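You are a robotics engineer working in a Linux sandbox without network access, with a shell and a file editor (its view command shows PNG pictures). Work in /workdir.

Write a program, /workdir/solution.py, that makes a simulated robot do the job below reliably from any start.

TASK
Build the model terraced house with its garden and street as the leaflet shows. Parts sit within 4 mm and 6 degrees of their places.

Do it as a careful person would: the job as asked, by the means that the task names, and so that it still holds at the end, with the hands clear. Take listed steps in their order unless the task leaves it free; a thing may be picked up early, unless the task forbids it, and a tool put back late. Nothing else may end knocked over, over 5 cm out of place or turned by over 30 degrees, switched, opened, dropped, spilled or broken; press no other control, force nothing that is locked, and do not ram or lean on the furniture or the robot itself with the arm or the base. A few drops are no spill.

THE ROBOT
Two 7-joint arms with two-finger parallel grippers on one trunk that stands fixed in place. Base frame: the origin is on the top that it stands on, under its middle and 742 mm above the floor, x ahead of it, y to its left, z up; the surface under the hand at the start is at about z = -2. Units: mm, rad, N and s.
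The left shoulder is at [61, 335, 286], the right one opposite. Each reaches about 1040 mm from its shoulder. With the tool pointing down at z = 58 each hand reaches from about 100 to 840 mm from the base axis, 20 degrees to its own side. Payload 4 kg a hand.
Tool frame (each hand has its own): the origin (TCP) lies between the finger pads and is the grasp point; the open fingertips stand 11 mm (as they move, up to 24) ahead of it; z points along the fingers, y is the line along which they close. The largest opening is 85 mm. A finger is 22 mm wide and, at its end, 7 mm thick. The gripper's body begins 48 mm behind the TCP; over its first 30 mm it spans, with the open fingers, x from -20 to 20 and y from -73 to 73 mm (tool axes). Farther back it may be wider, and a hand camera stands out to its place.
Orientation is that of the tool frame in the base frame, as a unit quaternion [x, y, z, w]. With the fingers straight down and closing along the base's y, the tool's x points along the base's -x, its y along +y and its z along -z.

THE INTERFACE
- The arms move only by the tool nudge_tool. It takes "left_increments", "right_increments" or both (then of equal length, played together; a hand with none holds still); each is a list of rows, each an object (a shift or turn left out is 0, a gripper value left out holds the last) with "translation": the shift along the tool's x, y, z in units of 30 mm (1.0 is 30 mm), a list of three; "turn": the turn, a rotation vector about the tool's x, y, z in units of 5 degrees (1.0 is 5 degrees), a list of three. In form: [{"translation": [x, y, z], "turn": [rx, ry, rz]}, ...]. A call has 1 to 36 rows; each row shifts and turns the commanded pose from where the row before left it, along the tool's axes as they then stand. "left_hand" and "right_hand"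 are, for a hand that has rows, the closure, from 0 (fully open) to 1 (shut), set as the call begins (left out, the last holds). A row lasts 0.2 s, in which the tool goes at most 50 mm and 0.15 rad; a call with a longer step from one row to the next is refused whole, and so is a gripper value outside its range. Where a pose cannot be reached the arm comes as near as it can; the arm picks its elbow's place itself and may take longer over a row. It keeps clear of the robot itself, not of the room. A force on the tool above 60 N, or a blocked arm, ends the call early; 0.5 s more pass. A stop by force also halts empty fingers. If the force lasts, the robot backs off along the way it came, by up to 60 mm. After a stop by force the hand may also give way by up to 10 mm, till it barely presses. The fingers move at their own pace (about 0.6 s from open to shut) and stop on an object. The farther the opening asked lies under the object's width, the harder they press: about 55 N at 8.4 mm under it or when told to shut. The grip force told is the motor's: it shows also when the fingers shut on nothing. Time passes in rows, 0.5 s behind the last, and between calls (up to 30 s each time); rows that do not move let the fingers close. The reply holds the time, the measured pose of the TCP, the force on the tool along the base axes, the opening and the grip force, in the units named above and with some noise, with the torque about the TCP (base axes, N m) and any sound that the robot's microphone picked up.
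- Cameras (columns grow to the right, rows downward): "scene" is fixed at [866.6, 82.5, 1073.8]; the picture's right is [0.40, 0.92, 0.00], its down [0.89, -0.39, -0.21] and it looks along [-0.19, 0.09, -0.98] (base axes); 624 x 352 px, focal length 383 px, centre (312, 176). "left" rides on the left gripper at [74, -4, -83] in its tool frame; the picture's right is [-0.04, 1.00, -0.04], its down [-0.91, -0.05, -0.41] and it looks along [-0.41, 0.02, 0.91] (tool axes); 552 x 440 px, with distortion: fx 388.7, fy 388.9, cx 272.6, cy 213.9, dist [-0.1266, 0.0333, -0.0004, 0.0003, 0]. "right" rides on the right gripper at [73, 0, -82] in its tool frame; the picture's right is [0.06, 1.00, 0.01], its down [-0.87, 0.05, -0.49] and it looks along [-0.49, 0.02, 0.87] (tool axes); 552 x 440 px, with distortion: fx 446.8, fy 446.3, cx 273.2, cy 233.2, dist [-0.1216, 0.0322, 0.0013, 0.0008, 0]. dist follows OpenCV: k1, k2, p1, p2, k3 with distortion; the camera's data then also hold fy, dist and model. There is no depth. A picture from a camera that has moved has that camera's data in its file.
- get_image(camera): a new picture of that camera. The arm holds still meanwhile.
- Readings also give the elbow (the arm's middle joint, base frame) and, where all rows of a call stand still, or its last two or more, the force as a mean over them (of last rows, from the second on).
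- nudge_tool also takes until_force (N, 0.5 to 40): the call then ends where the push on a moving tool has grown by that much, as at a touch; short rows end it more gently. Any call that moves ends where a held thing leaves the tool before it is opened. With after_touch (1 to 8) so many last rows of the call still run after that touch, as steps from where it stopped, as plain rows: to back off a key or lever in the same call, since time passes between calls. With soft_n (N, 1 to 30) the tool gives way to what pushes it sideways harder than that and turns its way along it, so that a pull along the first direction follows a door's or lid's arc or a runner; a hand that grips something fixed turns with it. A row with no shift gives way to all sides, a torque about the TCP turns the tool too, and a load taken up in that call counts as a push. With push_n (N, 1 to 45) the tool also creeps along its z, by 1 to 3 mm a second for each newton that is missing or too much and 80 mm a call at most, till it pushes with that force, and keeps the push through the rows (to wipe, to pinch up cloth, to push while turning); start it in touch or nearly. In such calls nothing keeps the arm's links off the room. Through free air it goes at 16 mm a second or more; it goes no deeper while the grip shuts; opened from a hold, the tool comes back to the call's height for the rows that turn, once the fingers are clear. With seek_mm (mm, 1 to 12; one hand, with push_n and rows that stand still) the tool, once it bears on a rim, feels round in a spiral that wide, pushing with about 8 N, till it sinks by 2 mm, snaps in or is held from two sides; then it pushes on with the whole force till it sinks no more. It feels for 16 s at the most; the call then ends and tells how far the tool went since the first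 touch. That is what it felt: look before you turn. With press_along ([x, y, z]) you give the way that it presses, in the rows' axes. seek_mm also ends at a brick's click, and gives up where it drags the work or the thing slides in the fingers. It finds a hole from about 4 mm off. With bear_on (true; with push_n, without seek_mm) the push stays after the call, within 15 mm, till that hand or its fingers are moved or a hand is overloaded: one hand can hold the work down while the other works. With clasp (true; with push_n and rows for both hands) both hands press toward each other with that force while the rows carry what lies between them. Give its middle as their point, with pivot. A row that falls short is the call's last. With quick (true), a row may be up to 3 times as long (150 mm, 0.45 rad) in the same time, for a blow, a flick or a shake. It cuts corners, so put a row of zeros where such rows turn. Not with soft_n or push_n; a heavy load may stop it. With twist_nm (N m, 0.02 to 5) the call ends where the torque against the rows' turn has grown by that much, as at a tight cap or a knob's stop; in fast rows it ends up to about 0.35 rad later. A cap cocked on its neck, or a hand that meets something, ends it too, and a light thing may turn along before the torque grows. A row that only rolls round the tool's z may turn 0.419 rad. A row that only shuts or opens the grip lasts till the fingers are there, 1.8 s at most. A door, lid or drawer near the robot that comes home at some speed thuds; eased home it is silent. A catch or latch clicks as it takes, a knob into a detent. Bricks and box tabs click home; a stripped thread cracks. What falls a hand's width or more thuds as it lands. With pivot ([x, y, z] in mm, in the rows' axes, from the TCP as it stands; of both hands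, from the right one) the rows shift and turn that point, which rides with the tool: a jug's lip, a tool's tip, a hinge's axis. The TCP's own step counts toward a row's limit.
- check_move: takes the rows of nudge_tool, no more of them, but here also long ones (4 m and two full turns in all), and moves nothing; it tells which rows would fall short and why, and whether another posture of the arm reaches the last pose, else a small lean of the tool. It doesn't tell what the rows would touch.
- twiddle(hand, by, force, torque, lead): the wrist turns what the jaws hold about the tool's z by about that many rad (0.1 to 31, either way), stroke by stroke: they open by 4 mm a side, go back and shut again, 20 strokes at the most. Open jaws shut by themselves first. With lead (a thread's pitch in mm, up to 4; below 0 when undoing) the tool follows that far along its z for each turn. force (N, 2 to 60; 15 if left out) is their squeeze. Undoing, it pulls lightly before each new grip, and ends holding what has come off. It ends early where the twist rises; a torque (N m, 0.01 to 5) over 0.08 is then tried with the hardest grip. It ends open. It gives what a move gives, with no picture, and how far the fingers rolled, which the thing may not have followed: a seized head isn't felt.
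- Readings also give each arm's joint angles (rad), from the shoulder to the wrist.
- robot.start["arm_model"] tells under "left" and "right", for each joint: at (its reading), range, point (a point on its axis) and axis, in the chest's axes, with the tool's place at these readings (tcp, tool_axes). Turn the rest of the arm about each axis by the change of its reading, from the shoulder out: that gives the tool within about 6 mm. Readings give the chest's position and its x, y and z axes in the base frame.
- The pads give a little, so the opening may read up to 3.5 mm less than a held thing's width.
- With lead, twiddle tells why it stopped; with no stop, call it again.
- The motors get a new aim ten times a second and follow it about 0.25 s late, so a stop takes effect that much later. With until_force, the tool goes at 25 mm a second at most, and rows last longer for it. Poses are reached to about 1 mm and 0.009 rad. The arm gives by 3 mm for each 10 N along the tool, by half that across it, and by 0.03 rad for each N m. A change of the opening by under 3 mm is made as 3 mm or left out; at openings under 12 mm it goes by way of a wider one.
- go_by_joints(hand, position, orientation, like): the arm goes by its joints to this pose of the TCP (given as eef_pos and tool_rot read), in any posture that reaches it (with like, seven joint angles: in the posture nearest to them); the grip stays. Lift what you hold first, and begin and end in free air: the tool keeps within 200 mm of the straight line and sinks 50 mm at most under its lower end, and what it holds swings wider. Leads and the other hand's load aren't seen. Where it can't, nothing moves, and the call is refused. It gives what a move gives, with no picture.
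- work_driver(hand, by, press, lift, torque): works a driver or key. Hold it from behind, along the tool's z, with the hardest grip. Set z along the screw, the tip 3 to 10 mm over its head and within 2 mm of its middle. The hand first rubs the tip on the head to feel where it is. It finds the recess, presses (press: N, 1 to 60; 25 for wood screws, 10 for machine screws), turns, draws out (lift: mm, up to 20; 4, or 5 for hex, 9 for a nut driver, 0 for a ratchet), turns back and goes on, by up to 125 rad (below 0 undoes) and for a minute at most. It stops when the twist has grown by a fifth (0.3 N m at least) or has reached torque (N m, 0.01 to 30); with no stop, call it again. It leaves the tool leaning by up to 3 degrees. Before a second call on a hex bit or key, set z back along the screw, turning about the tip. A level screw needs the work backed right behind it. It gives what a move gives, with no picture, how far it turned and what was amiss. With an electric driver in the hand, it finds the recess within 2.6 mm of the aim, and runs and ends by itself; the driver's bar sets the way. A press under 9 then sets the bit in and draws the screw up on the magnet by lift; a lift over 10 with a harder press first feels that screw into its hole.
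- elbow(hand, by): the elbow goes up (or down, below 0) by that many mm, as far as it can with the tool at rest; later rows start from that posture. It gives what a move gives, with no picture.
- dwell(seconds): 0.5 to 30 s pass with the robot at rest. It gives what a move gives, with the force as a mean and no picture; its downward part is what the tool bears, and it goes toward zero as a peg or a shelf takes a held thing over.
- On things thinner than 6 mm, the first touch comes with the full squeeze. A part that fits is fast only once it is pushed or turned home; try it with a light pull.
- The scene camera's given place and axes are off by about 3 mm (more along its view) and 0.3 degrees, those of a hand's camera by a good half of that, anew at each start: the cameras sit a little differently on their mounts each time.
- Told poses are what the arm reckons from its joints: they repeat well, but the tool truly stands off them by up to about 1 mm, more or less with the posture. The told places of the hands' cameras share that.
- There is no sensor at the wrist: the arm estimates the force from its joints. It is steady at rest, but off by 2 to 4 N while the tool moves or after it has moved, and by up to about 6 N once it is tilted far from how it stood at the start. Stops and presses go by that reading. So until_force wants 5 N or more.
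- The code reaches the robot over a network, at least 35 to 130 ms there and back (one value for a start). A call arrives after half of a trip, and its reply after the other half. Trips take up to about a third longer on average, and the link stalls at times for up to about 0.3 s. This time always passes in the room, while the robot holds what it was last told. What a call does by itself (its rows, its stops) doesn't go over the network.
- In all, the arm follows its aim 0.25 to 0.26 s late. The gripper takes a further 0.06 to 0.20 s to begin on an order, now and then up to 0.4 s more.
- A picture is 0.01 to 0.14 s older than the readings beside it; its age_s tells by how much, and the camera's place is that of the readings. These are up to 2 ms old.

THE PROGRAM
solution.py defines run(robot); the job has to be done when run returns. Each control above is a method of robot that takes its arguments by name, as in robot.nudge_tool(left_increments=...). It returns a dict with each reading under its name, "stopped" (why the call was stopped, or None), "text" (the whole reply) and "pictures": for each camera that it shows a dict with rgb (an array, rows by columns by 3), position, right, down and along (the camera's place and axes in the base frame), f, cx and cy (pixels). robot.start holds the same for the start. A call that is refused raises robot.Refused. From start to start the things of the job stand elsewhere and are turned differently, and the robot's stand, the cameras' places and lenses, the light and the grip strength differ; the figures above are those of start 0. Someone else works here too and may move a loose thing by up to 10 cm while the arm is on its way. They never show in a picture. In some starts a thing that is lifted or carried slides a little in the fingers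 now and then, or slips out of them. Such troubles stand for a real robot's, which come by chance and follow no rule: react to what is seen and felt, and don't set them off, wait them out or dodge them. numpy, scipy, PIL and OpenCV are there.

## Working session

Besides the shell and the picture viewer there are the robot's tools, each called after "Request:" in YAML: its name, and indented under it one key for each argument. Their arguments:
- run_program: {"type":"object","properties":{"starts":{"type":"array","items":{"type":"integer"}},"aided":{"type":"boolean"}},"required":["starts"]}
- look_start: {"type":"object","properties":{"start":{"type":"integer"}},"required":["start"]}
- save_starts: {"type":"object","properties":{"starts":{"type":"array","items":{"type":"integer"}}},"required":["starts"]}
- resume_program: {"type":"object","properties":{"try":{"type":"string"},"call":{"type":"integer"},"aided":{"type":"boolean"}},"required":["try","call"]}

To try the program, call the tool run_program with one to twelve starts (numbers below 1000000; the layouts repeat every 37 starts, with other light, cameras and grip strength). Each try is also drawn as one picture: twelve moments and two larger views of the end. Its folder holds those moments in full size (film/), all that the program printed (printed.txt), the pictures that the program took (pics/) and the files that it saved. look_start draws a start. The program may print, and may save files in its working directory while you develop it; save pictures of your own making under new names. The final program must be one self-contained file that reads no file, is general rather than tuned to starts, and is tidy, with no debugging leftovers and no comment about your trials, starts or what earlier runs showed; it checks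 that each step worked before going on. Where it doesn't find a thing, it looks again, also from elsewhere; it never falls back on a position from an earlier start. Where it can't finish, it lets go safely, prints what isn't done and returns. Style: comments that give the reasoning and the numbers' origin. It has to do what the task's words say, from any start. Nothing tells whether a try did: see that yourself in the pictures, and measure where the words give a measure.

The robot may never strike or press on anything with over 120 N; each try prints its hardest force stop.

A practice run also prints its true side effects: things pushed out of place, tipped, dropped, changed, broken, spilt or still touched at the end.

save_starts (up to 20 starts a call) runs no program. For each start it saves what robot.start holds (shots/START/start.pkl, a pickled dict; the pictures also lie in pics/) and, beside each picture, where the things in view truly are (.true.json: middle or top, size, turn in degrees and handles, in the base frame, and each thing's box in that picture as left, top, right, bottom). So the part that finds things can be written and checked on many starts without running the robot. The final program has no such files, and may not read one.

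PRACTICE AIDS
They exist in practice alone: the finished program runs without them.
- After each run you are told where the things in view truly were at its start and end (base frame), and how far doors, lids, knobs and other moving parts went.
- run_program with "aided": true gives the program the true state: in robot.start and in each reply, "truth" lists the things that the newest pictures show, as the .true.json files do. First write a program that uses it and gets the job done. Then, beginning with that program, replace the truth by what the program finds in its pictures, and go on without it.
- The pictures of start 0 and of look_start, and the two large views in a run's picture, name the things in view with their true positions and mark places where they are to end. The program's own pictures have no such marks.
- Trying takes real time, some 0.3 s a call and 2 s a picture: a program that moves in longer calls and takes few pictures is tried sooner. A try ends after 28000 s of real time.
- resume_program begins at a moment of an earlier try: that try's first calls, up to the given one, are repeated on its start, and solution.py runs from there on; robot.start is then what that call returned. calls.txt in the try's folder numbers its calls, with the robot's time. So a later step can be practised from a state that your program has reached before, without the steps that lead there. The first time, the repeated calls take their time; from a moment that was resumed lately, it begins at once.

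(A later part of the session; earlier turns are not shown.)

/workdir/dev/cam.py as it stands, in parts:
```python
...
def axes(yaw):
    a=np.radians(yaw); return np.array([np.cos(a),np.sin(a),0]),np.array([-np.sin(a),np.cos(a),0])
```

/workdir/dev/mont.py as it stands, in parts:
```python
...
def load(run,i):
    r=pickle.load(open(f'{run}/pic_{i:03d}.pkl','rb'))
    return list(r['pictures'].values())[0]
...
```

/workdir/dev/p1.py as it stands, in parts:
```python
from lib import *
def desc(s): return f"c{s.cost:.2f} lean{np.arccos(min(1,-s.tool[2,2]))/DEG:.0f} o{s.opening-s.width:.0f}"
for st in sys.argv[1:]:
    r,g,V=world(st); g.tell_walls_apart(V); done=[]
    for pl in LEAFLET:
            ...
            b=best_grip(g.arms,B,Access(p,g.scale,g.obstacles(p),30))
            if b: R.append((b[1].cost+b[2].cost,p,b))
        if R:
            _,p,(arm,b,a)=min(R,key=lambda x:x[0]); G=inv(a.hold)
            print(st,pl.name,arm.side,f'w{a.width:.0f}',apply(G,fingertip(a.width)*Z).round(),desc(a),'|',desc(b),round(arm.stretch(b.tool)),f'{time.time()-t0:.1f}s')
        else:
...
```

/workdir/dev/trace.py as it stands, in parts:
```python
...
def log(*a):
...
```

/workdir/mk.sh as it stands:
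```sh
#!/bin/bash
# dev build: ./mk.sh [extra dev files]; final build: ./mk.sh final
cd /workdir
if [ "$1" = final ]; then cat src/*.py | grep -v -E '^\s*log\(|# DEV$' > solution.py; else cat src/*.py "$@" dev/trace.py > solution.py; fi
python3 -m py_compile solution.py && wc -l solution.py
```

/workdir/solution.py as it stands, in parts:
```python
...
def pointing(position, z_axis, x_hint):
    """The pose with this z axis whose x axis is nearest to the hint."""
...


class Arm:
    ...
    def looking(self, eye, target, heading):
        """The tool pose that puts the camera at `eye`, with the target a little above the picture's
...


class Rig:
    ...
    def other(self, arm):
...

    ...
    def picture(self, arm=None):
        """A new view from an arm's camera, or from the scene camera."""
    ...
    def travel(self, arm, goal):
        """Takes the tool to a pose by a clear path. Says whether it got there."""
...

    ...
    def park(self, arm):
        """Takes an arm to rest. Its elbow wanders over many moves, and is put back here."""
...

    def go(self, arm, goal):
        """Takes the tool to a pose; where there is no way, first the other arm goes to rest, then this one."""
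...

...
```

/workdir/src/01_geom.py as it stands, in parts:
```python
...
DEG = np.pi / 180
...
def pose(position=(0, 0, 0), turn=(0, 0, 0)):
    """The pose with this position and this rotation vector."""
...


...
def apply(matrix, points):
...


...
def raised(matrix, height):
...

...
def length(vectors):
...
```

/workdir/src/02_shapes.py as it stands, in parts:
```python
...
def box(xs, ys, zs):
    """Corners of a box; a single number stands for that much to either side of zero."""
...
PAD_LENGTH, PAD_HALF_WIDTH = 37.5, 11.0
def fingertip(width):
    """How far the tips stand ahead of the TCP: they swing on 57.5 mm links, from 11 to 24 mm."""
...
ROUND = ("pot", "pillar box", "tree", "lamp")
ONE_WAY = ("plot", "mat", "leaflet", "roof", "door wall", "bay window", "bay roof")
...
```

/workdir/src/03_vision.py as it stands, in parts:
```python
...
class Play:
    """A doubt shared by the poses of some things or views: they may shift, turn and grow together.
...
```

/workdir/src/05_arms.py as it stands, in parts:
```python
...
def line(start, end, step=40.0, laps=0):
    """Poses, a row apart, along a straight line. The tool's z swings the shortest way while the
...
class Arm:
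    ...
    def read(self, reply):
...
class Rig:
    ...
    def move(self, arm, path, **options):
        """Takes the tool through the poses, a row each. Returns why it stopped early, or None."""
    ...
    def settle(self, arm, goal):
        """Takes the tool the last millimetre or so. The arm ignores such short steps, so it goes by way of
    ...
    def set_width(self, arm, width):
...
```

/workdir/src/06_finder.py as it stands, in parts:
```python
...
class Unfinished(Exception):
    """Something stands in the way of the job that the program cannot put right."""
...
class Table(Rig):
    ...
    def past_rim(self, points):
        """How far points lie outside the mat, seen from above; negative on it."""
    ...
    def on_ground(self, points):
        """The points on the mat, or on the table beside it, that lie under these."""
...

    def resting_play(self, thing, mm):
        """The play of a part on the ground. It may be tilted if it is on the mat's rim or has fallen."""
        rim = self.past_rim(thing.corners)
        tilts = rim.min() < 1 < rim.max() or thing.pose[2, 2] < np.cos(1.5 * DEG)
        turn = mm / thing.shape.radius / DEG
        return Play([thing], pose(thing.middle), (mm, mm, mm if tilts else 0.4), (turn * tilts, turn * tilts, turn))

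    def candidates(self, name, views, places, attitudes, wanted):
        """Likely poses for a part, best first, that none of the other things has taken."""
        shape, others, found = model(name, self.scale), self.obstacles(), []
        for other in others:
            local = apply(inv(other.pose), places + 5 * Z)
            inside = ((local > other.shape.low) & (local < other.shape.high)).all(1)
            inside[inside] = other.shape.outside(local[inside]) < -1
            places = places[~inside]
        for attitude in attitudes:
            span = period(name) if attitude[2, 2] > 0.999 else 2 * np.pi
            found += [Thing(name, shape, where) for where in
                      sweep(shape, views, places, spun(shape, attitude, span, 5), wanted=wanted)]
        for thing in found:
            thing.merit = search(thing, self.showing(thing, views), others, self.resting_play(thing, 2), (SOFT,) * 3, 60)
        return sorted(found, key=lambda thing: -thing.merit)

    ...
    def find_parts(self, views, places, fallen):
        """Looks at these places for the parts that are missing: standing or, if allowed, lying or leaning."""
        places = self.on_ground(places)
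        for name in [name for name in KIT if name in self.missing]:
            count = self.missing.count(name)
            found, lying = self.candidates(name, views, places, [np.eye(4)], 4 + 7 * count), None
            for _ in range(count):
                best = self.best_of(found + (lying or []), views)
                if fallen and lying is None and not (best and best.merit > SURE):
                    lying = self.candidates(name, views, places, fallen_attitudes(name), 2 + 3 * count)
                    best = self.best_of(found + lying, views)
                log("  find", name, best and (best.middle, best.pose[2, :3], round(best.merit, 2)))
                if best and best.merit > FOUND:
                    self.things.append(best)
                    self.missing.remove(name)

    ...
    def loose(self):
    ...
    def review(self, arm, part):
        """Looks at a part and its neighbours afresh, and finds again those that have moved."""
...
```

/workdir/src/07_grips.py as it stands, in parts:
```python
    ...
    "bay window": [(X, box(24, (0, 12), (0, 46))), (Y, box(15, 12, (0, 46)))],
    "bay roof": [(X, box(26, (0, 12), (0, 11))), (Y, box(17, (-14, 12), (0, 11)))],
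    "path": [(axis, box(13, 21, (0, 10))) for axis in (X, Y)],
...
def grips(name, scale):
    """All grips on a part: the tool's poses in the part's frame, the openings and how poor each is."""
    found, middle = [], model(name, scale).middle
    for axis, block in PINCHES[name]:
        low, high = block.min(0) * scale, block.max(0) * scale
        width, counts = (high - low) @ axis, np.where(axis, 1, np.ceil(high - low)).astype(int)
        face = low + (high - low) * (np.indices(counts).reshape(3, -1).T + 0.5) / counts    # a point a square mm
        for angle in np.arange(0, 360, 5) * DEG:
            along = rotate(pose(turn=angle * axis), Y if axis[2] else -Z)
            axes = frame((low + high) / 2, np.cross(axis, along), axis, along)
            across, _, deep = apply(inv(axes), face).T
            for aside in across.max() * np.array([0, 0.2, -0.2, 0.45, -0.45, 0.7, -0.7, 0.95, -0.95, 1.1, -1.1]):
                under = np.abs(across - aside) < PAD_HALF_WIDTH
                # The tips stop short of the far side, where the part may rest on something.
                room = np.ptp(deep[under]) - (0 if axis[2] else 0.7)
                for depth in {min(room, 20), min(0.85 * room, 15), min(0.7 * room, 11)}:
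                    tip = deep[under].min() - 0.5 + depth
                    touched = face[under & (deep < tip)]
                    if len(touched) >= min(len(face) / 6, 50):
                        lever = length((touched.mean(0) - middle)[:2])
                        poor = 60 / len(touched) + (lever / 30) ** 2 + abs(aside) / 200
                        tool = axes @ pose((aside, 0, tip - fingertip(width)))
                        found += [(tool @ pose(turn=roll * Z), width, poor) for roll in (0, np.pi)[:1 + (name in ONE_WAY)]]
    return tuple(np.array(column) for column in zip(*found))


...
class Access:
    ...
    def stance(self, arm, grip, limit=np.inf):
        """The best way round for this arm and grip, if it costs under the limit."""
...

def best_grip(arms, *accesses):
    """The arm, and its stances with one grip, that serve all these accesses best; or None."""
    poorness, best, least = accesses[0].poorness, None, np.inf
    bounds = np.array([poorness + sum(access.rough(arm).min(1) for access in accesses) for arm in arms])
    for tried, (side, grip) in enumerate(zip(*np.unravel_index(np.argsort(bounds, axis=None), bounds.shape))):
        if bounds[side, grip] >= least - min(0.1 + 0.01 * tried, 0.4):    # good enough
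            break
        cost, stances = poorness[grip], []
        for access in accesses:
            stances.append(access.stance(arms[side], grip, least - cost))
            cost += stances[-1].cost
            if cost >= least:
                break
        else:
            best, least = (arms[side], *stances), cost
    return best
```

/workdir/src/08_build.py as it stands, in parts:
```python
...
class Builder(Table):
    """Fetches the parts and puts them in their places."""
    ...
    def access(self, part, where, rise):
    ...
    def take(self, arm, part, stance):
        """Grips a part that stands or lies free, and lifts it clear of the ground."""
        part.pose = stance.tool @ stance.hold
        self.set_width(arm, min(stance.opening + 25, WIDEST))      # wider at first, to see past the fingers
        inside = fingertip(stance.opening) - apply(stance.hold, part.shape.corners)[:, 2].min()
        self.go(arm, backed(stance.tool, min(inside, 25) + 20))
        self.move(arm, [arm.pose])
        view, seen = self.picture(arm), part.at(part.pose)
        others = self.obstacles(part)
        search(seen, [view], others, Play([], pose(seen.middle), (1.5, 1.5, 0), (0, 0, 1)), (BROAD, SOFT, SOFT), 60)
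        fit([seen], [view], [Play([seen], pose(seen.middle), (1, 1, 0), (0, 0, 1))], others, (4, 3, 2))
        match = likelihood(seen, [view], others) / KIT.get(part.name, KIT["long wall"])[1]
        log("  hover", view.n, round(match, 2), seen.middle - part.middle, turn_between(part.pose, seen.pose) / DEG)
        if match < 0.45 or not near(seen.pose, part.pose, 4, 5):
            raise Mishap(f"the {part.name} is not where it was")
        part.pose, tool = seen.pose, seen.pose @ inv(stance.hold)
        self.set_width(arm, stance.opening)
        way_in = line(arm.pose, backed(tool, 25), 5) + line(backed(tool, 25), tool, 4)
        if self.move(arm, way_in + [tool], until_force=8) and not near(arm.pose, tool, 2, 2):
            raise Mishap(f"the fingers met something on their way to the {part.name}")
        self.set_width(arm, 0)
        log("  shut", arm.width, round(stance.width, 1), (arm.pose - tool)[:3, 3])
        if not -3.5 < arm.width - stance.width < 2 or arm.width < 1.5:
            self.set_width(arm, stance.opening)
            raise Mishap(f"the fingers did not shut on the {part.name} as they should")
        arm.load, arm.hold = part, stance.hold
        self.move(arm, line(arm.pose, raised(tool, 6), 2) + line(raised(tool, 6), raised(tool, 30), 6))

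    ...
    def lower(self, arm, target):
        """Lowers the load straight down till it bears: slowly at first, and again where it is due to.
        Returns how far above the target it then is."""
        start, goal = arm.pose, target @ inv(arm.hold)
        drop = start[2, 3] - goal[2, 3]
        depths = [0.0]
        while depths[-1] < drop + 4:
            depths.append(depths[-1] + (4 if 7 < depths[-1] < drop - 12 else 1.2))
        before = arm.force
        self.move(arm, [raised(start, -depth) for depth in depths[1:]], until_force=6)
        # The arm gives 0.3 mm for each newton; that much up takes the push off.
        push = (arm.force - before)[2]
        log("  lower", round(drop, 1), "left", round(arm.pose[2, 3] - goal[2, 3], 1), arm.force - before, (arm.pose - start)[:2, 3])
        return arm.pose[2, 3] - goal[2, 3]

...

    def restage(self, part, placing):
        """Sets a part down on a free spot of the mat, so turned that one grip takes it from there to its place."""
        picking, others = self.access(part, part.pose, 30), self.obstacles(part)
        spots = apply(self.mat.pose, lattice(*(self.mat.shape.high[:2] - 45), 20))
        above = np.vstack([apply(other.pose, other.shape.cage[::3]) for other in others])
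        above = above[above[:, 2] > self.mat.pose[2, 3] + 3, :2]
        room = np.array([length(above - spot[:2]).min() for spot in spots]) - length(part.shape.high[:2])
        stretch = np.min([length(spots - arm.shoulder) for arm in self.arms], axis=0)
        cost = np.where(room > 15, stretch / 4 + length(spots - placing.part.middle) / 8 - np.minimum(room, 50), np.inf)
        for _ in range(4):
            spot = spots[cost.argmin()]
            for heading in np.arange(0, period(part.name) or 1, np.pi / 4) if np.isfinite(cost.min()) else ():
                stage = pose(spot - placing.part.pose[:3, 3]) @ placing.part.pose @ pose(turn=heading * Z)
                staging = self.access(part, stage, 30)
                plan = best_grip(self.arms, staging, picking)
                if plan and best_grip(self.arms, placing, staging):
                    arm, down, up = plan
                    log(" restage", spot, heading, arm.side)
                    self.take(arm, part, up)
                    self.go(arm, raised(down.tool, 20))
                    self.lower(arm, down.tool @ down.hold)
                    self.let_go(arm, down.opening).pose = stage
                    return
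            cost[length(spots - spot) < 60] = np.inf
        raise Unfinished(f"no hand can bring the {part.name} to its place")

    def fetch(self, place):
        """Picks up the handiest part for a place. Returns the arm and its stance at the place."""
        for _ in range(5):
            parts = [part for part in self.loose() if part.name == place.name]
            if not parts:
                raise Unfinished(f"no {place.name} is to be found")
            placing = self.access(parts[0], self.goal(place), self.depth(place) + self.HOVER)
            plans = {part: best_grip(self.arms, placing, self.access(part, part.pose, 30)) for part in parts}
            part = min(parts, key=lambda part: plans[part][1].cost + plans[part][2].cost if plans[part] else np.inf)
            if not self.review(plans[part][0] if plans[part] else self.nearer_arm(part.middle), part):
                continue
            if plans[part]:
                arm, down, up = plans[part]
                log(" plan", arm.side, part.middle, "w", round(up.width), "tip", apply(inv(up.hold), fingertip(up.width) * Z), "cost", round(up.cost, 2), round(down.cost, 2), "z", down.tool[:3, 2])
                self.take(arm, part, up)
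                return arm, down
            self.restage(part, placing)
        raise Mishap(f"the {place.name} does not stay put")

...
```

View /workdir/tmp/a.png

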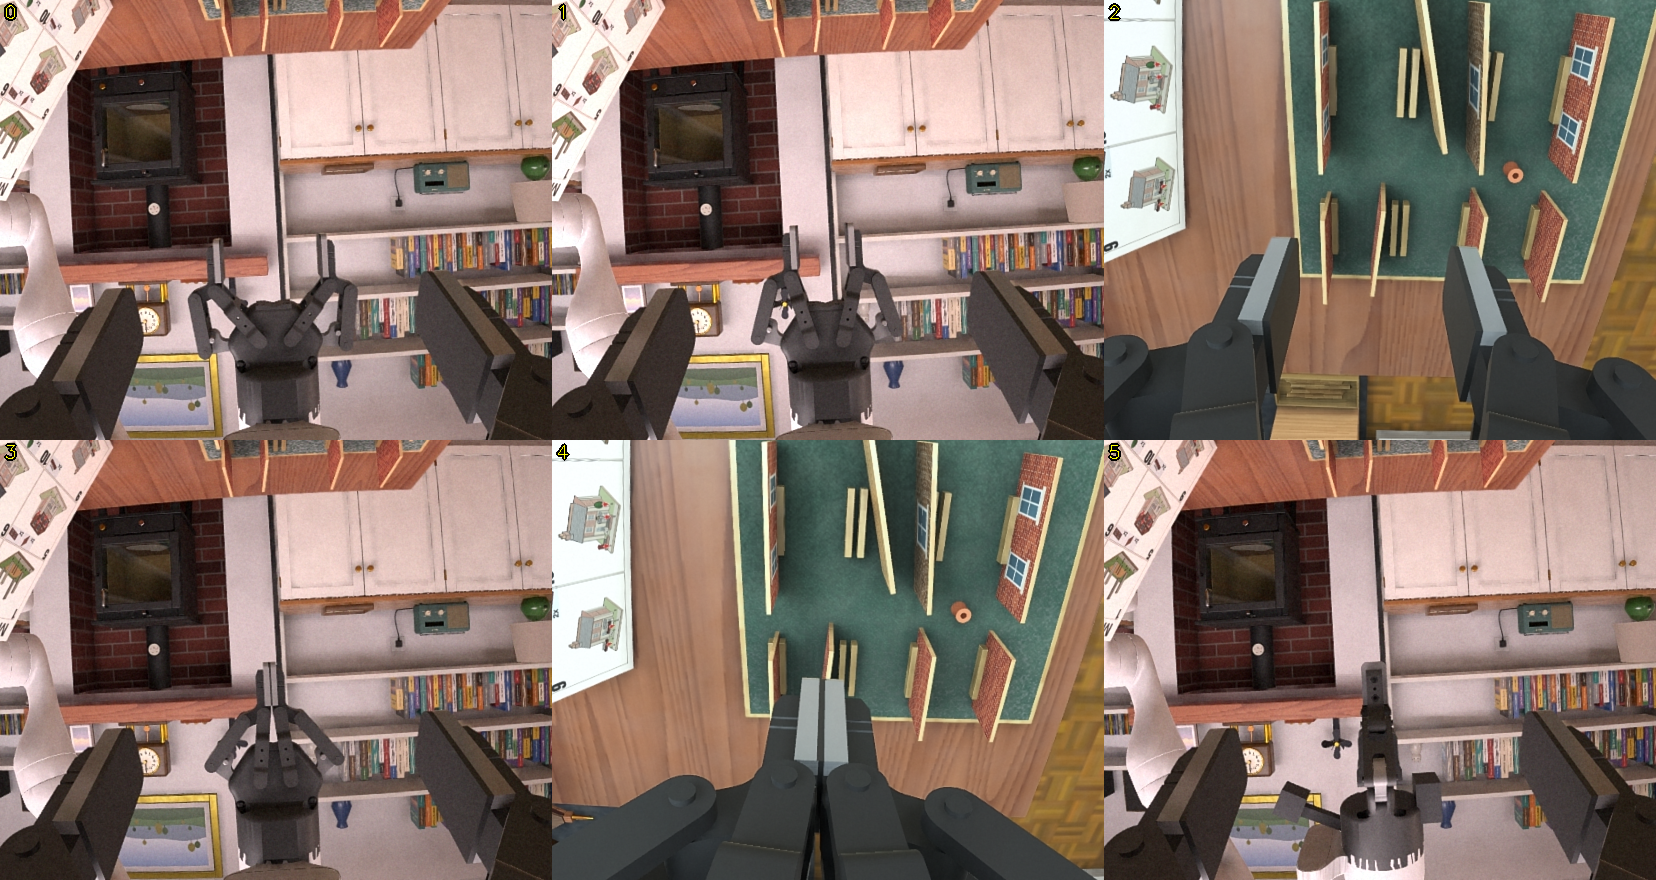

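```bash
cd /workdir && export OMP_NUM_THREADS=1 && python3 - <<'E'
p='src/07_grips.py'; s=open(p).read()
a=s.index("            for aside in across.max()"); b=s.index("    return tuple(np.array(column)")
s=s[:a]+'''            shares = np.array([0.15, 0.3, 0.5, 0.7, 0.85, 0.95])
            for aside in (across.max() + PAD_HALF_WIDTH - 3) * np.r_[0, shares, -shares][:3 if name in ROUND else None]:
                under = np.abs(across - aside) < PAD_HALF_WIDTH
                first, last = deep[under].min() - 0.5, deep[under].max() + 0.5
                # The tips stop a millimetre short of the face that the part would rest on.
                ground = np.argmax(np.abs(along))
                floor = ((high - low)[ground] / 2 - 1.1 - PAD_HALF_WIDTH * abs(axes[ground, 0])
                         - aside * axes[ground, 0] * np.sign(along[ground])) / abs(along[ground])
                for tip in {min(floor, first + depth) for depth in (20, 15, 11)} | {min(last, first + 20)}:
                    touched = face[under & (deep < tip)]
                    if len(touched) >= min(len(face) / 4, 50):
                        lever = length((touched.mean(0) - middle)[:2])
                        poor = 60 / len(touched) + (lever / 30) ** 2 + abs(aside) / 200
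                        tool = axes @ pose((aside, 0, tip - fingertip(width)))
                        found += [(tool @ pose(turn=roll * Z), width, poor) for roll in (0, np.pi)[:1 + (name in ONE_WAY)]]
'''+s[b:]
s=s.replace("[:3 if name in ROUND else None]","[:1 if name in ROUND else None]")
s=s.replace('"bay roof": [(X, box(26, (0, 12), (0, 11)))','"bay roof": [(X, box(26, (0, 5), (0, 11)))')
s=s.replace('''def best_grip(arms, *accesses):
    """The arm, and its stances with one grip, that serve all these accesses best; or None."""
    poorness, best, least = accesses[0].poorness, None, np.inf''','''class Plan(NamedTuple):
    cost: float
    arm: Arm
    stances: list


def best_grip(arms, *accesses, least=np.inf):
    """The arm, and its stances with one grip, that serve all these accesses best; or None."""
    poorness, best = accesses[0].poorness, None''')
s=s.replace("best, least = (arms[side], *stances), cost","best, least = Plan(cost, arms[side], stances), cost")
open(p,'w').write(s)
p='src/08_build.py'; s=open(p).read()
s=s.replace('''    def restage(self, part, placing):''','''    def restage(self, part, placing, least):''')
s=s.replace('''                plan = best_grip(self.arms, staging, picking)
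                if plan and best_grip(self.arms, placing, staging):
                    arm, down, up = plan''','''                plan = best_grip(self.arms, placing, staging, least=least) and best_grip(self.arms, staging, picking)
                if plan:
                    _, arm, (down, up) = plan''')
s=s.replace('''            plans = {part: best_grip(self.arms, placing, self.access(part, part.pose, 30)) for part in parts}
            part = min(parts, key=lambda part: plans[part][1].cost + plans[part][2].cost if plans[part] else np.inf)
            if not self.review(plans[part][0] if''','''            ideal = best_grip(self.arms, placing)
            if not ideal:
                raise Unfinished(f"no hand gets at the place of the {place.name}")
            plans = {part: best_grip(self.arms, placing, self.access(part, part.pose, 30), least=ideal.cost + 3.5)
                     for part in parts}
            part = min(parts, key=lambda part: plans[part].cost if plans[part] else np.inf)
            if not self.review(plans[part].arm if''')
s=s.replace("arm, down, up = plans[part]","_, arm, (down, up) = plans[part]").replace("self.restage(part, placing)","self.restage(part, placing, ideal.cost + 3)")
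open(p,'w').write(s)
p='dev/p1.py'; s=open(p).read()
s=s.replace("R.append((b[1].cost+b[2].cost,p,b))","R.append((b.cost,p,b))").replace("_,p,(arm,b,a)=min","c,p,(_,arm,(b,a))=min").replace("print(st,pl.name,arm.side,","print(st,pl.name,round(c,2),round(best_grip(g.arms,B).cost,2),arm.side,")
open(p,'w').write(s)
E
./mk.sh; cd dev; (timeout 500 python3 p1.py 37 > ../tmp/o1 2>&1 & timeout 500 python3 p1.py 44 > ../tmp/o2 2>&1; wait); cat ../tmp/o1 ../tmp/o2 | grep -v "wall"
```

```text
1798 solution.py
37 path NO DIRECT; place alone: [True, False] pick alone [True, False] [706.92 531.33  10.6 ] 6.1s
37 bay window 2.43 2.33 left w48 [ 0. -4. 24.] c0.09 lean15 o16 | c1.56 lean15 o16 -100 5.1s
37 bay roof NO DIRECT; place alone: [True, False] pick alone [True, False] [601.08 341.64  10.66] 5.9s
37 roof 0.23 0.23 left w6 [ 0.  0. 50.] c0.00 lean1 o16 | c0.00 lean0 o16 -187 0.2s
37 stack 0.25 0.14 left w22 [0. 0. 9.] c0.00 lean0 o16 | c0.07 lean0 o16 -155 0.8s
37 pot 0.91 0.79 left w14 [0. 0. 4.] c0.00 lean0 o16 | c0.24 lean0 o16 -137 1.4s
37 pot 1.38 1.35 right w14 [0. 0. 4.] c0.00 lean0 o16 | c0.72 lean0 o16 -49 1.8s
37 railing 0.92 0.83 left w12 [-0.  0.  4.] c0.10 lean15 o16 | c0.45 lean15 o8 -71 0.8s
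37 railing 1.8 1.76 left w67 [ 0. 10.  3.] c0.05 lean10 o16 | c0.36 lean10 o16 -85 3.5s
37 tree 0.5 0.57 left w30 [-2.  0. 31.] c0.04 lean10 o16 | c0.04 lean10 o16 -185 0.5s
37 pillar box 0.5 0.5 left w21 [ 0.  0. 22.] c0.00 lean0 o16 | c0.00 lean0 o16 -81 0.2s
37 lamp 0.71 0.71 left w15 [ 0.  0. 69.] c0.00 lean0 o16 | c0.00 lean0 o16 -118 0.4s
44 path NO DIRECT; place alone: [True, True] pick alone [True, False] [491.66 536.15  -4.83] 5.9s
44 bay window 3.49 2.64 left w45 [ 0. -6. 21.] c0.71 lean10 o16 | c1.77 lean10 o16 -146 6.2s
44 bay roof NO DIRECT; place alone: [True, True] pick alone [True, False] [569.94 244.81   2.61] 5.7s
44 roof 0.27 0.23 left w6 [ 0.  0. 46.] c0.05 lean1 o16 | c0.00 lean0 o16 -207 0.2s
44 stack 0.19 0.15 left w37 [0. 0. 2.] c0.03 lean0 o16 | c0.02 lean0 o16 -177 0.3s
44 pot 1.01 0.92 right w13 [0. 0. 3.] c0.01 lean0 o16 | c0.33 lean0 o16 -148 1.8s
44 pot 1.86 1.76 right w13 [0. 0. 3.] c0.02 lean0 o16 | c1.17 lean0 o16 -159 2.4s
44 railing 0.81 0.72 left w11 [6. 0. 4.] c0.09 lean15 o16 | c0.23 lean15 o16 -83 4.1s
44 railing 1.88 1.81 left w63 [0. 5. 5.] c0.07 lean13 o16 | c0.54 lean20 o16 -63 3.7s
44 tree 0.52 0.48 left w28 [-2.  0. 29.] c0.04 lean10 o16 | c0.04 lean10 o16 -216 0.8s
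44 pillar box 0.67 0.53 left w19 [ 1.  0. 20.] c0.13 lean5 o16 | c0.01 lean5 o16 -82 1.4s
44 lamp 0.77 0.77 left w14 [ 0.  0. 65.] c0.00 lean0 o16 | c0.00 lean0 o16 -147 0.5s
```

```bash
cd /workdir && export OMP_NUM_THREADS=1 && python3 - <<'E'
p='src/07_grips.py'; s=open(p).read()
s=s.replace('''            shares = np.array([0.15, 0.3, 0.5, 0.7, 0.85, 0.95])
''','''            shares = np.array([0.3] if name in ROUND else [0.15, 0.3, 0.5, 0.7, 0.85, 0.95])
''').replace("[:1 if name in ROUND else None]","")
open(p,'w').write(s)
p='src/06_finder.py'; s=open(p).read()
a=s.index('    def resting_play('); b=s.index('    def candidates(')
s=s[:a]+'''    def may_tilt(self, thing):
        """Whether a part has fallen, or hangs so far over the mat's rim that it tips."""
        return (thing.pose[2, 2] < np.cos(3 * DEG)
                or self.past_rim(thing.corners).min() < 1 and self.past_rim(thing.middle) > -2)

    def resting_play(self, thing, mm):
        """The play of a part on the ground."""
        tilts, turn = self.may_tilt(thing), mm / thing.shape.radius / DEG
        return Play([thing], pose(thing.middle), (mm, mm, mm if tilts else 0.4), (turn * tilts, turn * tilts, turn))

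    def set_on_ground(self, thing):
        """Puts right what the pictures leave open: a part neither floats nor sinks in."""
        points = apply(thing.pose, thing.shape.cage)
        sunk = (self.on_ground(points) - points)[np.abs(self.past_rim(points)) > 1.5, 2]
        if len(sunk) and (sunk.max() > 0 or not self.may_tilt(thing)):
            thing.pose = raised(thing.pose, sunk.max())

'''+s[b:]
s=s.replace('''                    self.things.append(best)
                    self.missing.remove(name)''','''                    self.set_on_ground(best)
                    self.things.append(best)
                    self.missing.remove(name)''')
open(p,'w').write(s)
p='src/08_build.py'; s=open(p).read()
s=s.replace('''        self.set_width(arm, 0)
        log("  shut"''','''        tips = apply(tool, box(PAD_HALF_WIDTH, stance.width / 2, [fingertip(stance.width)] * 2))
        clear = (tips - self.on_ground(tips))[:, 2].min()
        if clear < 2:
            # A flat part leaves no height to spare, so the ground is felt for. The tips swing down as they shut.
            swing = (fingertip(stance.width) - fingertip(arm.width)) * -tool[2, 2]
            if self.move(arm, line(arm.pose, raised(tool, -clear - swing - 3), 1.2), until_force=6):
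                log("  ground", round(arm.pose[2, 3] - (tool[2, 3] - clear - swing), 2))
                tool = raised(tool, arm.pose[2, 3] + swing + 0.5 - tool[2, 3])
            self.settle(arm, tool)
        self.set_width(arm, 0)
        log("  shut"''')
s=s.replace('''        # The arm gives 0.3 mm for each newton; that much up takes the push off.
        push = (arm.force - before)[2]
''','').replace("        before = arm.force\n","        before = arm.force  # DEV\n")
open(p,'w').write(s)
p='dev/p1.py'; s=open(p).read()
s=s.replace("done=[]\n","done=[]; [g.set_on_ground(t) for t in g.loose()]\n")
open(p,'w').write(s)
E
./mk.sh; cd dev; (timeout 500 python3 p1.py 37 > ../tmp/o1 2>&1 & timeout 500 python3 p1.py 44 > ../tmp/o2 2>&1; wait); cat ../tmp/o1 ../tmp/o2 | grep -E "path|bay|pot|Err|File"
```

```text
1816 solution.py
37 path 0.9 0.73 left w26 [0. 4. 3.] c0.17 lean10 o16 | c0.29 lean10 o16 -100 1.2s
37 bay window 2.43 2.33 left w48 [ 0. -4. 24.] c0.09 lean15 o16 | c1.56 lean15 o16 -100 6.3s
37 bay roof 4.05 3.14 left w52 [ 0. -6.  3.] c0.07 lean10 o16 | c1.53 lean10 o16 -120 4.1s
37 pot 0.84 0.79 left w14 [0. 0. 1.] c0.05 lean0 o16 | c0.24 lean0 o16 -139 2.0s
37 pot 0.86 0.81 right w14 [3. 0. 1.] c0.05 lean0 o16 | c0.24 lean0 o16 -52 1.3s
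44 path 0.63 0.54 left w24 [ 0. -4.  3.] c0.09 lean10 o16 | c0.09 lean10 o16 -121 1.1s
44 bay window 3.44 2.64 left w45 [ 0. -6. 21.] c0.66 lean10 o16 | c1.77 lean10 o16 -146 7.5s
44 bay roof 4.27 3.27 left w48 [ 0. -6.  3.] c0.08 lean10 o16 | c1.74 lean10 o16 -142 4.1s
44 pot 0.97 0.92 right w13 [0. 0. 1.] c0.05 lean0 o16 | c0.33 lean0 o16 -148 2.5s
44 pot 0.98 0.93 right w13 [-3.  0.  1.] c0.05 lean0 o16 | c0.33 lean0 o16 -161 1.6s
```

```bash
cd /workdir && sed -i 's|poor = 60 / len(touched) + (lever / 30) \*\* 2 + abs(aside) / 200|poor = 60 / len(touched) + (lever / 30) ** 2 + abs(aside) / 200 + 0.12 * (tip > floor - 1)|' src/07_grips.py && cat > dev/portrait.py <<'E'

_watch=Builder.watch
def watch(self,arm,tools,focus):
    if arm.load.name in ('roof','lamp','tree','pillar box','pot','railing') and not any(t.name==arm.load.name for t in self.built):
        w=self.other(arm); back=arm.pose; self.park(w)
        up=pointing(self.plot.pose[:3,3]*(1,1,0)+(0,0,390),-Z,back[:3,0])
        if self.travel(arm,up):
            c=apply(arm.pose@arm.hold,arm.load.shape.middle); n=0; d=300 if arm.load.name=='roof' else 200; last=-999
            for b in range(0,360,10):
                out=np.array([np.cos(b*DEG),np.sin(b*DEG),-0.25 if arm.load.name=='roof' and n else -0.05])
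                if n<3 and b-last>35 and self.travel(w,w.looking(c+d*out,c,-Z)):
                    self.move(w,[w.pose]); v=self.picture(w); log('portrait',arm.load.name,v.n); n+=1; last=b
            self.park(w); self.go(arm,back)
    return _watch(self,arm,tools,focus)
Builder.watch=watch
E
./mk.sh dev/portrait.py
```

```text
1831 solution.py
```

Request:
run_program:
  starts: [37,38,40]
  aided: true

```text
start 37: the program ran to its end; ended at 147 s after 79 calls; force stops 0; side effects: model side3 is still touched; picture: runs/009_start37/film.png
truly, at the start (base frame, mm): model house plot middle [550.0, 170.0, 77.0], turned 92.0 degrees; yard wall middle [582.0, -46.0, 38.0], turned -83.0 degrees; front door wall middle [542.0, -31.0, 38.0], turned 104.0 degrees; two window wall middle [455.0, -53.0, 38.0], turned -88.0 degrees; two window wall middle [670.0, -47.0, 38.0], turned 92.0 degrees; plain brick wall middle [602.0, -196.0, 38.0], turned -88.0 degrees; plain brick wall middle [674.0, -194.0, 38.0], turned 91.0 degrees; plain brick wall middle [459.0, -208.0, 38.0], turned -90.0 degrees; plain brick wall middle [509.0, -196.0, 38.0], turned -93.0 degrees; bay window middle [652.0, 384.0, 29.0], turned -177.0 degrees; bay roof middle [600.0, 341.0, 12.0], turned -134.0 degrees; slate roof middle [443.0, 411.0, 49.0], turned 76.0 degrees; chimney stack middle [651.0, 515.0, 18.0], turned -149.0 degrees; chimney pot middle [635.0, -127.0, 16.0], turned 169.0 degrees; chimney pot middle [720.0, 243.0, 16.0], turned -144.0 degrees; tiled path middle [706.0, 531.0, 11.0], turned 171.0 degrees
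truly, at the end (base frame, mm): model house plot middle [550.0, 170.0, 77.0], turned 92.0 degrees; yard wall middle [582.0, -46.0, 38.0], turned -83.0 degrees; front door wall middle [542.0, -31.0, 38.0], turned 104.0 degrees; two window wall middle [455.0, -53.0, 38.0], turned -88.0 degrees; two window wall middle [670.0, -47.0, 38.0], turned 92.0 degrees; plain brick wall middle [602.0, -196.0, 38.0], turned -88.0 degrees; plain brick wall middle [674.0, -194.0, 38.0], turned 91.0 degrees; plain brick wall middle [461.0, -208.0, 68.0], turned -89.0 degrees; plain brick wall middle [509.0, -196.0, 38.0], turned -93.0 degrees; bay window middle [652.0, 384.0, 29.0], turned -177.0 degrees; bay roof middle [600.0, 341.0, 12.0], turned -134.0 degrees; slate roof middle [443.0, 411.0, 49.0], turned 76.0 degrees; chimney stack middle [651.0, 515.0, 18.0], turned -149.0 degrees; tiled path middle [706.0, 531.0, 11.0], turned 171.0 degrees; garden railing middle [678.0, 326.0, 22.0], turned 147.0 degrees; garden railing middle [702.0, 466.0, 22.0], turned 129.0 degrees
Traceback (most recent call last):
  File "solution.py", line 1829, in run
    try: _run(_Spy(robot))
         ~~~~^^^^^^^^^^^^^
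  File "solution.py", line 1784, in run
    Builder(robot).build()
    ~~~~~~~~~~~~~~~~~~~~^^
  File "solution.py", line 1775, in build
    self.seat(arm, place, stance)
    ~~~~~~~~~^^^^^^^^^^^^^^^^^^^^
  File "solution.py", line 1697, in seat
    self.go(arm, tools[1])
    ~~~~~~~^^^^^^^^^^^^^^^
  File "solution.py", line 1077, in go
    raise Mishap(f"there is no clear way for the {arm.side} arm")
<run_path>.Mishap: there is no clear way for the left arm

real 175 cpu 38 sim 147 pics 23

start 38: the program ran to its end; ended at 453 s after 290 calls; force stops 0; side effects: model path is still touched; picture: runs/009_start38/film.png
truly, at the start (base frame, mm): model house plot middle [507.0, 91.0, 66.0], turned 99.0 degrees; yard wall middle [521.0, -133.0, 30.0], turned -104.0 degrees; front door wall middle [471.0, -132.0, 30.0], turned 85.0 degrees; two window wall middle [385.0, -143.0, 30.0], turned -92.0 degrees; two window wall middle [592.0, -130.0, 30.0], turned 73.0 degrees; plain brick wall middle [507.0, -277.0, 30.0], turned -110.0 degrees; plain brick wall middle [578.0, -284.0, 30.0], turned 90.0 degrees; plain brick wall middle [404.0, -274.0, 30.0], turned -97.0 degrees; plain brick wall middle [485.0, -256.0, 30.0], turned -106.0 degrees; bay window middle [632.0, 256.0, 21.0], turned -75.0 degrees; bay roof middle [582.0, 316.0, 4.0], turned 75.0 degrees; slate roof middle [393.0, 324.0, 39.0], turned -148.0 degrees; chimney stack middle [516.0, 361.0, 11.0], turned -59.0 degrees; chimney pot middle [507.0, -54.0, 8.0], turned 32.0 degrees; chimney pot middle [662.0, 33.0, 8.0], turned -74.0 degrees; tiled path middle [649.0, 525.0, -3.0], turned -179.0 degrees
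truly, at the end (base frame, mm): model house plot middle [506.0, 93.0, 66.0], turned 98.0 degrees; yard wall middle [422.0, 82.0, 41.0], turned 99.0 degrees; front door wall middle [515.0, 94.0, 41.0], turned 98.0 degrees; two window wall middle [385.0, -143.0, 30.0], turned -92.0 degrees; two window wall middle [592.0, -130.0, 30.0], turned 73.0 degrees; plain brick wall middle [507.0, -277.0, 30.0], turned -110.0 degrees; plain brick wall middle [459.0, 153.0, 41.0], turned -171.0 degrees; plain brick wall middle [478.0, 23.0, 41.0], turned 8.0 degrees; plain brick wall middle [485.0, -256.0, 30.0], turned -106.0 degrees; bay window middle [632.0, 256.0, 21.0], turned -75.0 degrees; bay roof middle [582.0, 316.0, 4.0], turned 75.0 degrees; slate roof middle [393.0, 324.0, 39.0], turned -148.0 degrees; chimney stack middle [516.0, 361.0, 11.0], turned -59.0 degrees; tiled path middle [499.0, 373.0, 309.0], turned -84.0 degrees; garden railing middle [679.0, 241.0, 14.0], turned -70.0 degrees; garden railing middle [639.0, 339.0, 14.0], turned 69.0 degrees
Traceback (most recent call last):
  File "solution.py", line 1829, in run
    try: _run(_Spy(robot))
         ~~~~^^^^^^^^^^^^^
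  File "solution.py", line 1784, in run
    Builder(robot).build()
    ~~~~~~~~~~~~~~~~~~~~^^
  File "solution.py", line 1775, in build
    self.seat(arm, place, stance)
    ~~~~~~~~~^^^^^^^^^^^^^^^^^^^^
  File "solution.py", line 1697, in seat
    self.go(arm, tools[1])
    ~~~~~~~^^^^^^^^^^^^^^^
  File "solution.py", line 1077, in go
    raise Mishap(f"there is no clear way for the {arm.side} arm")
<run_path>.Mishap: there is no clear way for the left arm

real 696 cpu 69 sim 453 pics 95

start 40: the program ran to its end; ended at 346 s after 211 calls; force stops 0; side effects: model path is still touched; picture: runs/009_start40/film.png
truly, at the start (base frame, mm): model house plot middle [565.0, 85.0, 71.0], turned 89.0 degrees; yard wall middle [451.0, -131.0, 34.0], turned -87.0 degrees; front door wall middle [589.0, -126.0, 34.0], turned 92.0 degrees; two window wall middle [671.0, -132.0, 34.0], turned -90.0 degrees; two window wall middle [532.0, -133.0, 34.0], turned -90.0 degrees; plain brick wall middle [586.0, -263.0, 34.0], turned -104.0 degrees; plain brick wall middle [672.0, -274.0, 34.0], turned -90.0 degrees; plain brick wall middle [437.0, -268.0, 34.0], turned -82.0 degrees; plain brick wall middle [520.0, -287.0, 34.0], turned -78.0 degrees; bay window middle [711.0, 147.0, 24.0], turned -68.0 degrees; bay roof middle [696.0, 309.0, 8.0], turned -119.0 degrees; slate roof middle [499.0, 316.0, 44.0], turned 132.0 degrees; chimney stack middle [607.0, 400.0, 14.0], turned -121.0 degrees; chimney pot middle [561.0, -78.0, 11.0], turned 70.0 degrees; chimney pot middle [617.0, 247.0, 11.0], turned -109.0 degrees; tiled path middle [609.0, 480.0, 7.0], turned -15.0 degrees
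truly, at the end (base frame, mm): model house plot middle [565.0, 85.0, 71.0], turned 89.0 degrees; yard wall middle [478.0, 86.0, 45.0], turned 89.0 degrees; front door wall middle [574.0, 85.0, 45.0], turned 89.0 degrees; two window wall middle [671.0, -132.0, 34.0], turned -90.0 degrees; two window wall middle [532.0, -133.0, 34.0], turned -90.0 degrees; plain brick wall middle [586.0, -263.0, 34.0], turned -104.0 degrees; plain brick wall middle [672.0, -274.0, 34.0], turned -90.0 degrees; plain brick wall middle [437.0, -268.0, 34.0], turned -82.0 degrees; plain brick wall middle [525.0, 18.0, 45.0], turned 0.0 degrees; bay window middle [711.0, 147.0, 24.0], turned -68.0 degrees; bay roof middle [696.0, 309.0, 8.0], turned -119.0 degrees; slate roof middle [499.0, 316.0, 44.0], turned 132.0 degrees; chimney stack middle [607.0, 400.0, 14.0], turned -121.0 degrees; tiled path middle [487.0, 373.0, 308.0], turned 96.0 degrees; garden railing middle [696.0, 397.0, 17.0], turned 93.0 degrees; garden railing middle [635.0, 302.0, 17.0], turned 134.0 degrees
Traceback (most recent call last):
  File "solution.py", line 1829, in run
    try: _run(_Spy(robot))
         ~~~~^^^^^^^^^^^^^
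  File "solution.py", line 1784, in run
    Builder(robot).build()
    ~~~~~~~~~~~~~~~~~~~~^^
  File "solution.py", line 1775, in build
    self.seat(arm, place, stance)
    ~~~~~~~~~^^^^^^^^^^^^^^^^^^^^
  File "solution.py", line 1697, in seat
    self.go(arm, tools[1])
    ~~~~~~~^^^^^^^^^^^^^^^
  File "solution.py", line 1077, in go
    raise Mishap(f"there is no clear way for the {arm.side} arm")
<run_path>.Mishap: there is no clear way for the left arm

real 498 cpu 57 sim 346 pics 61
```

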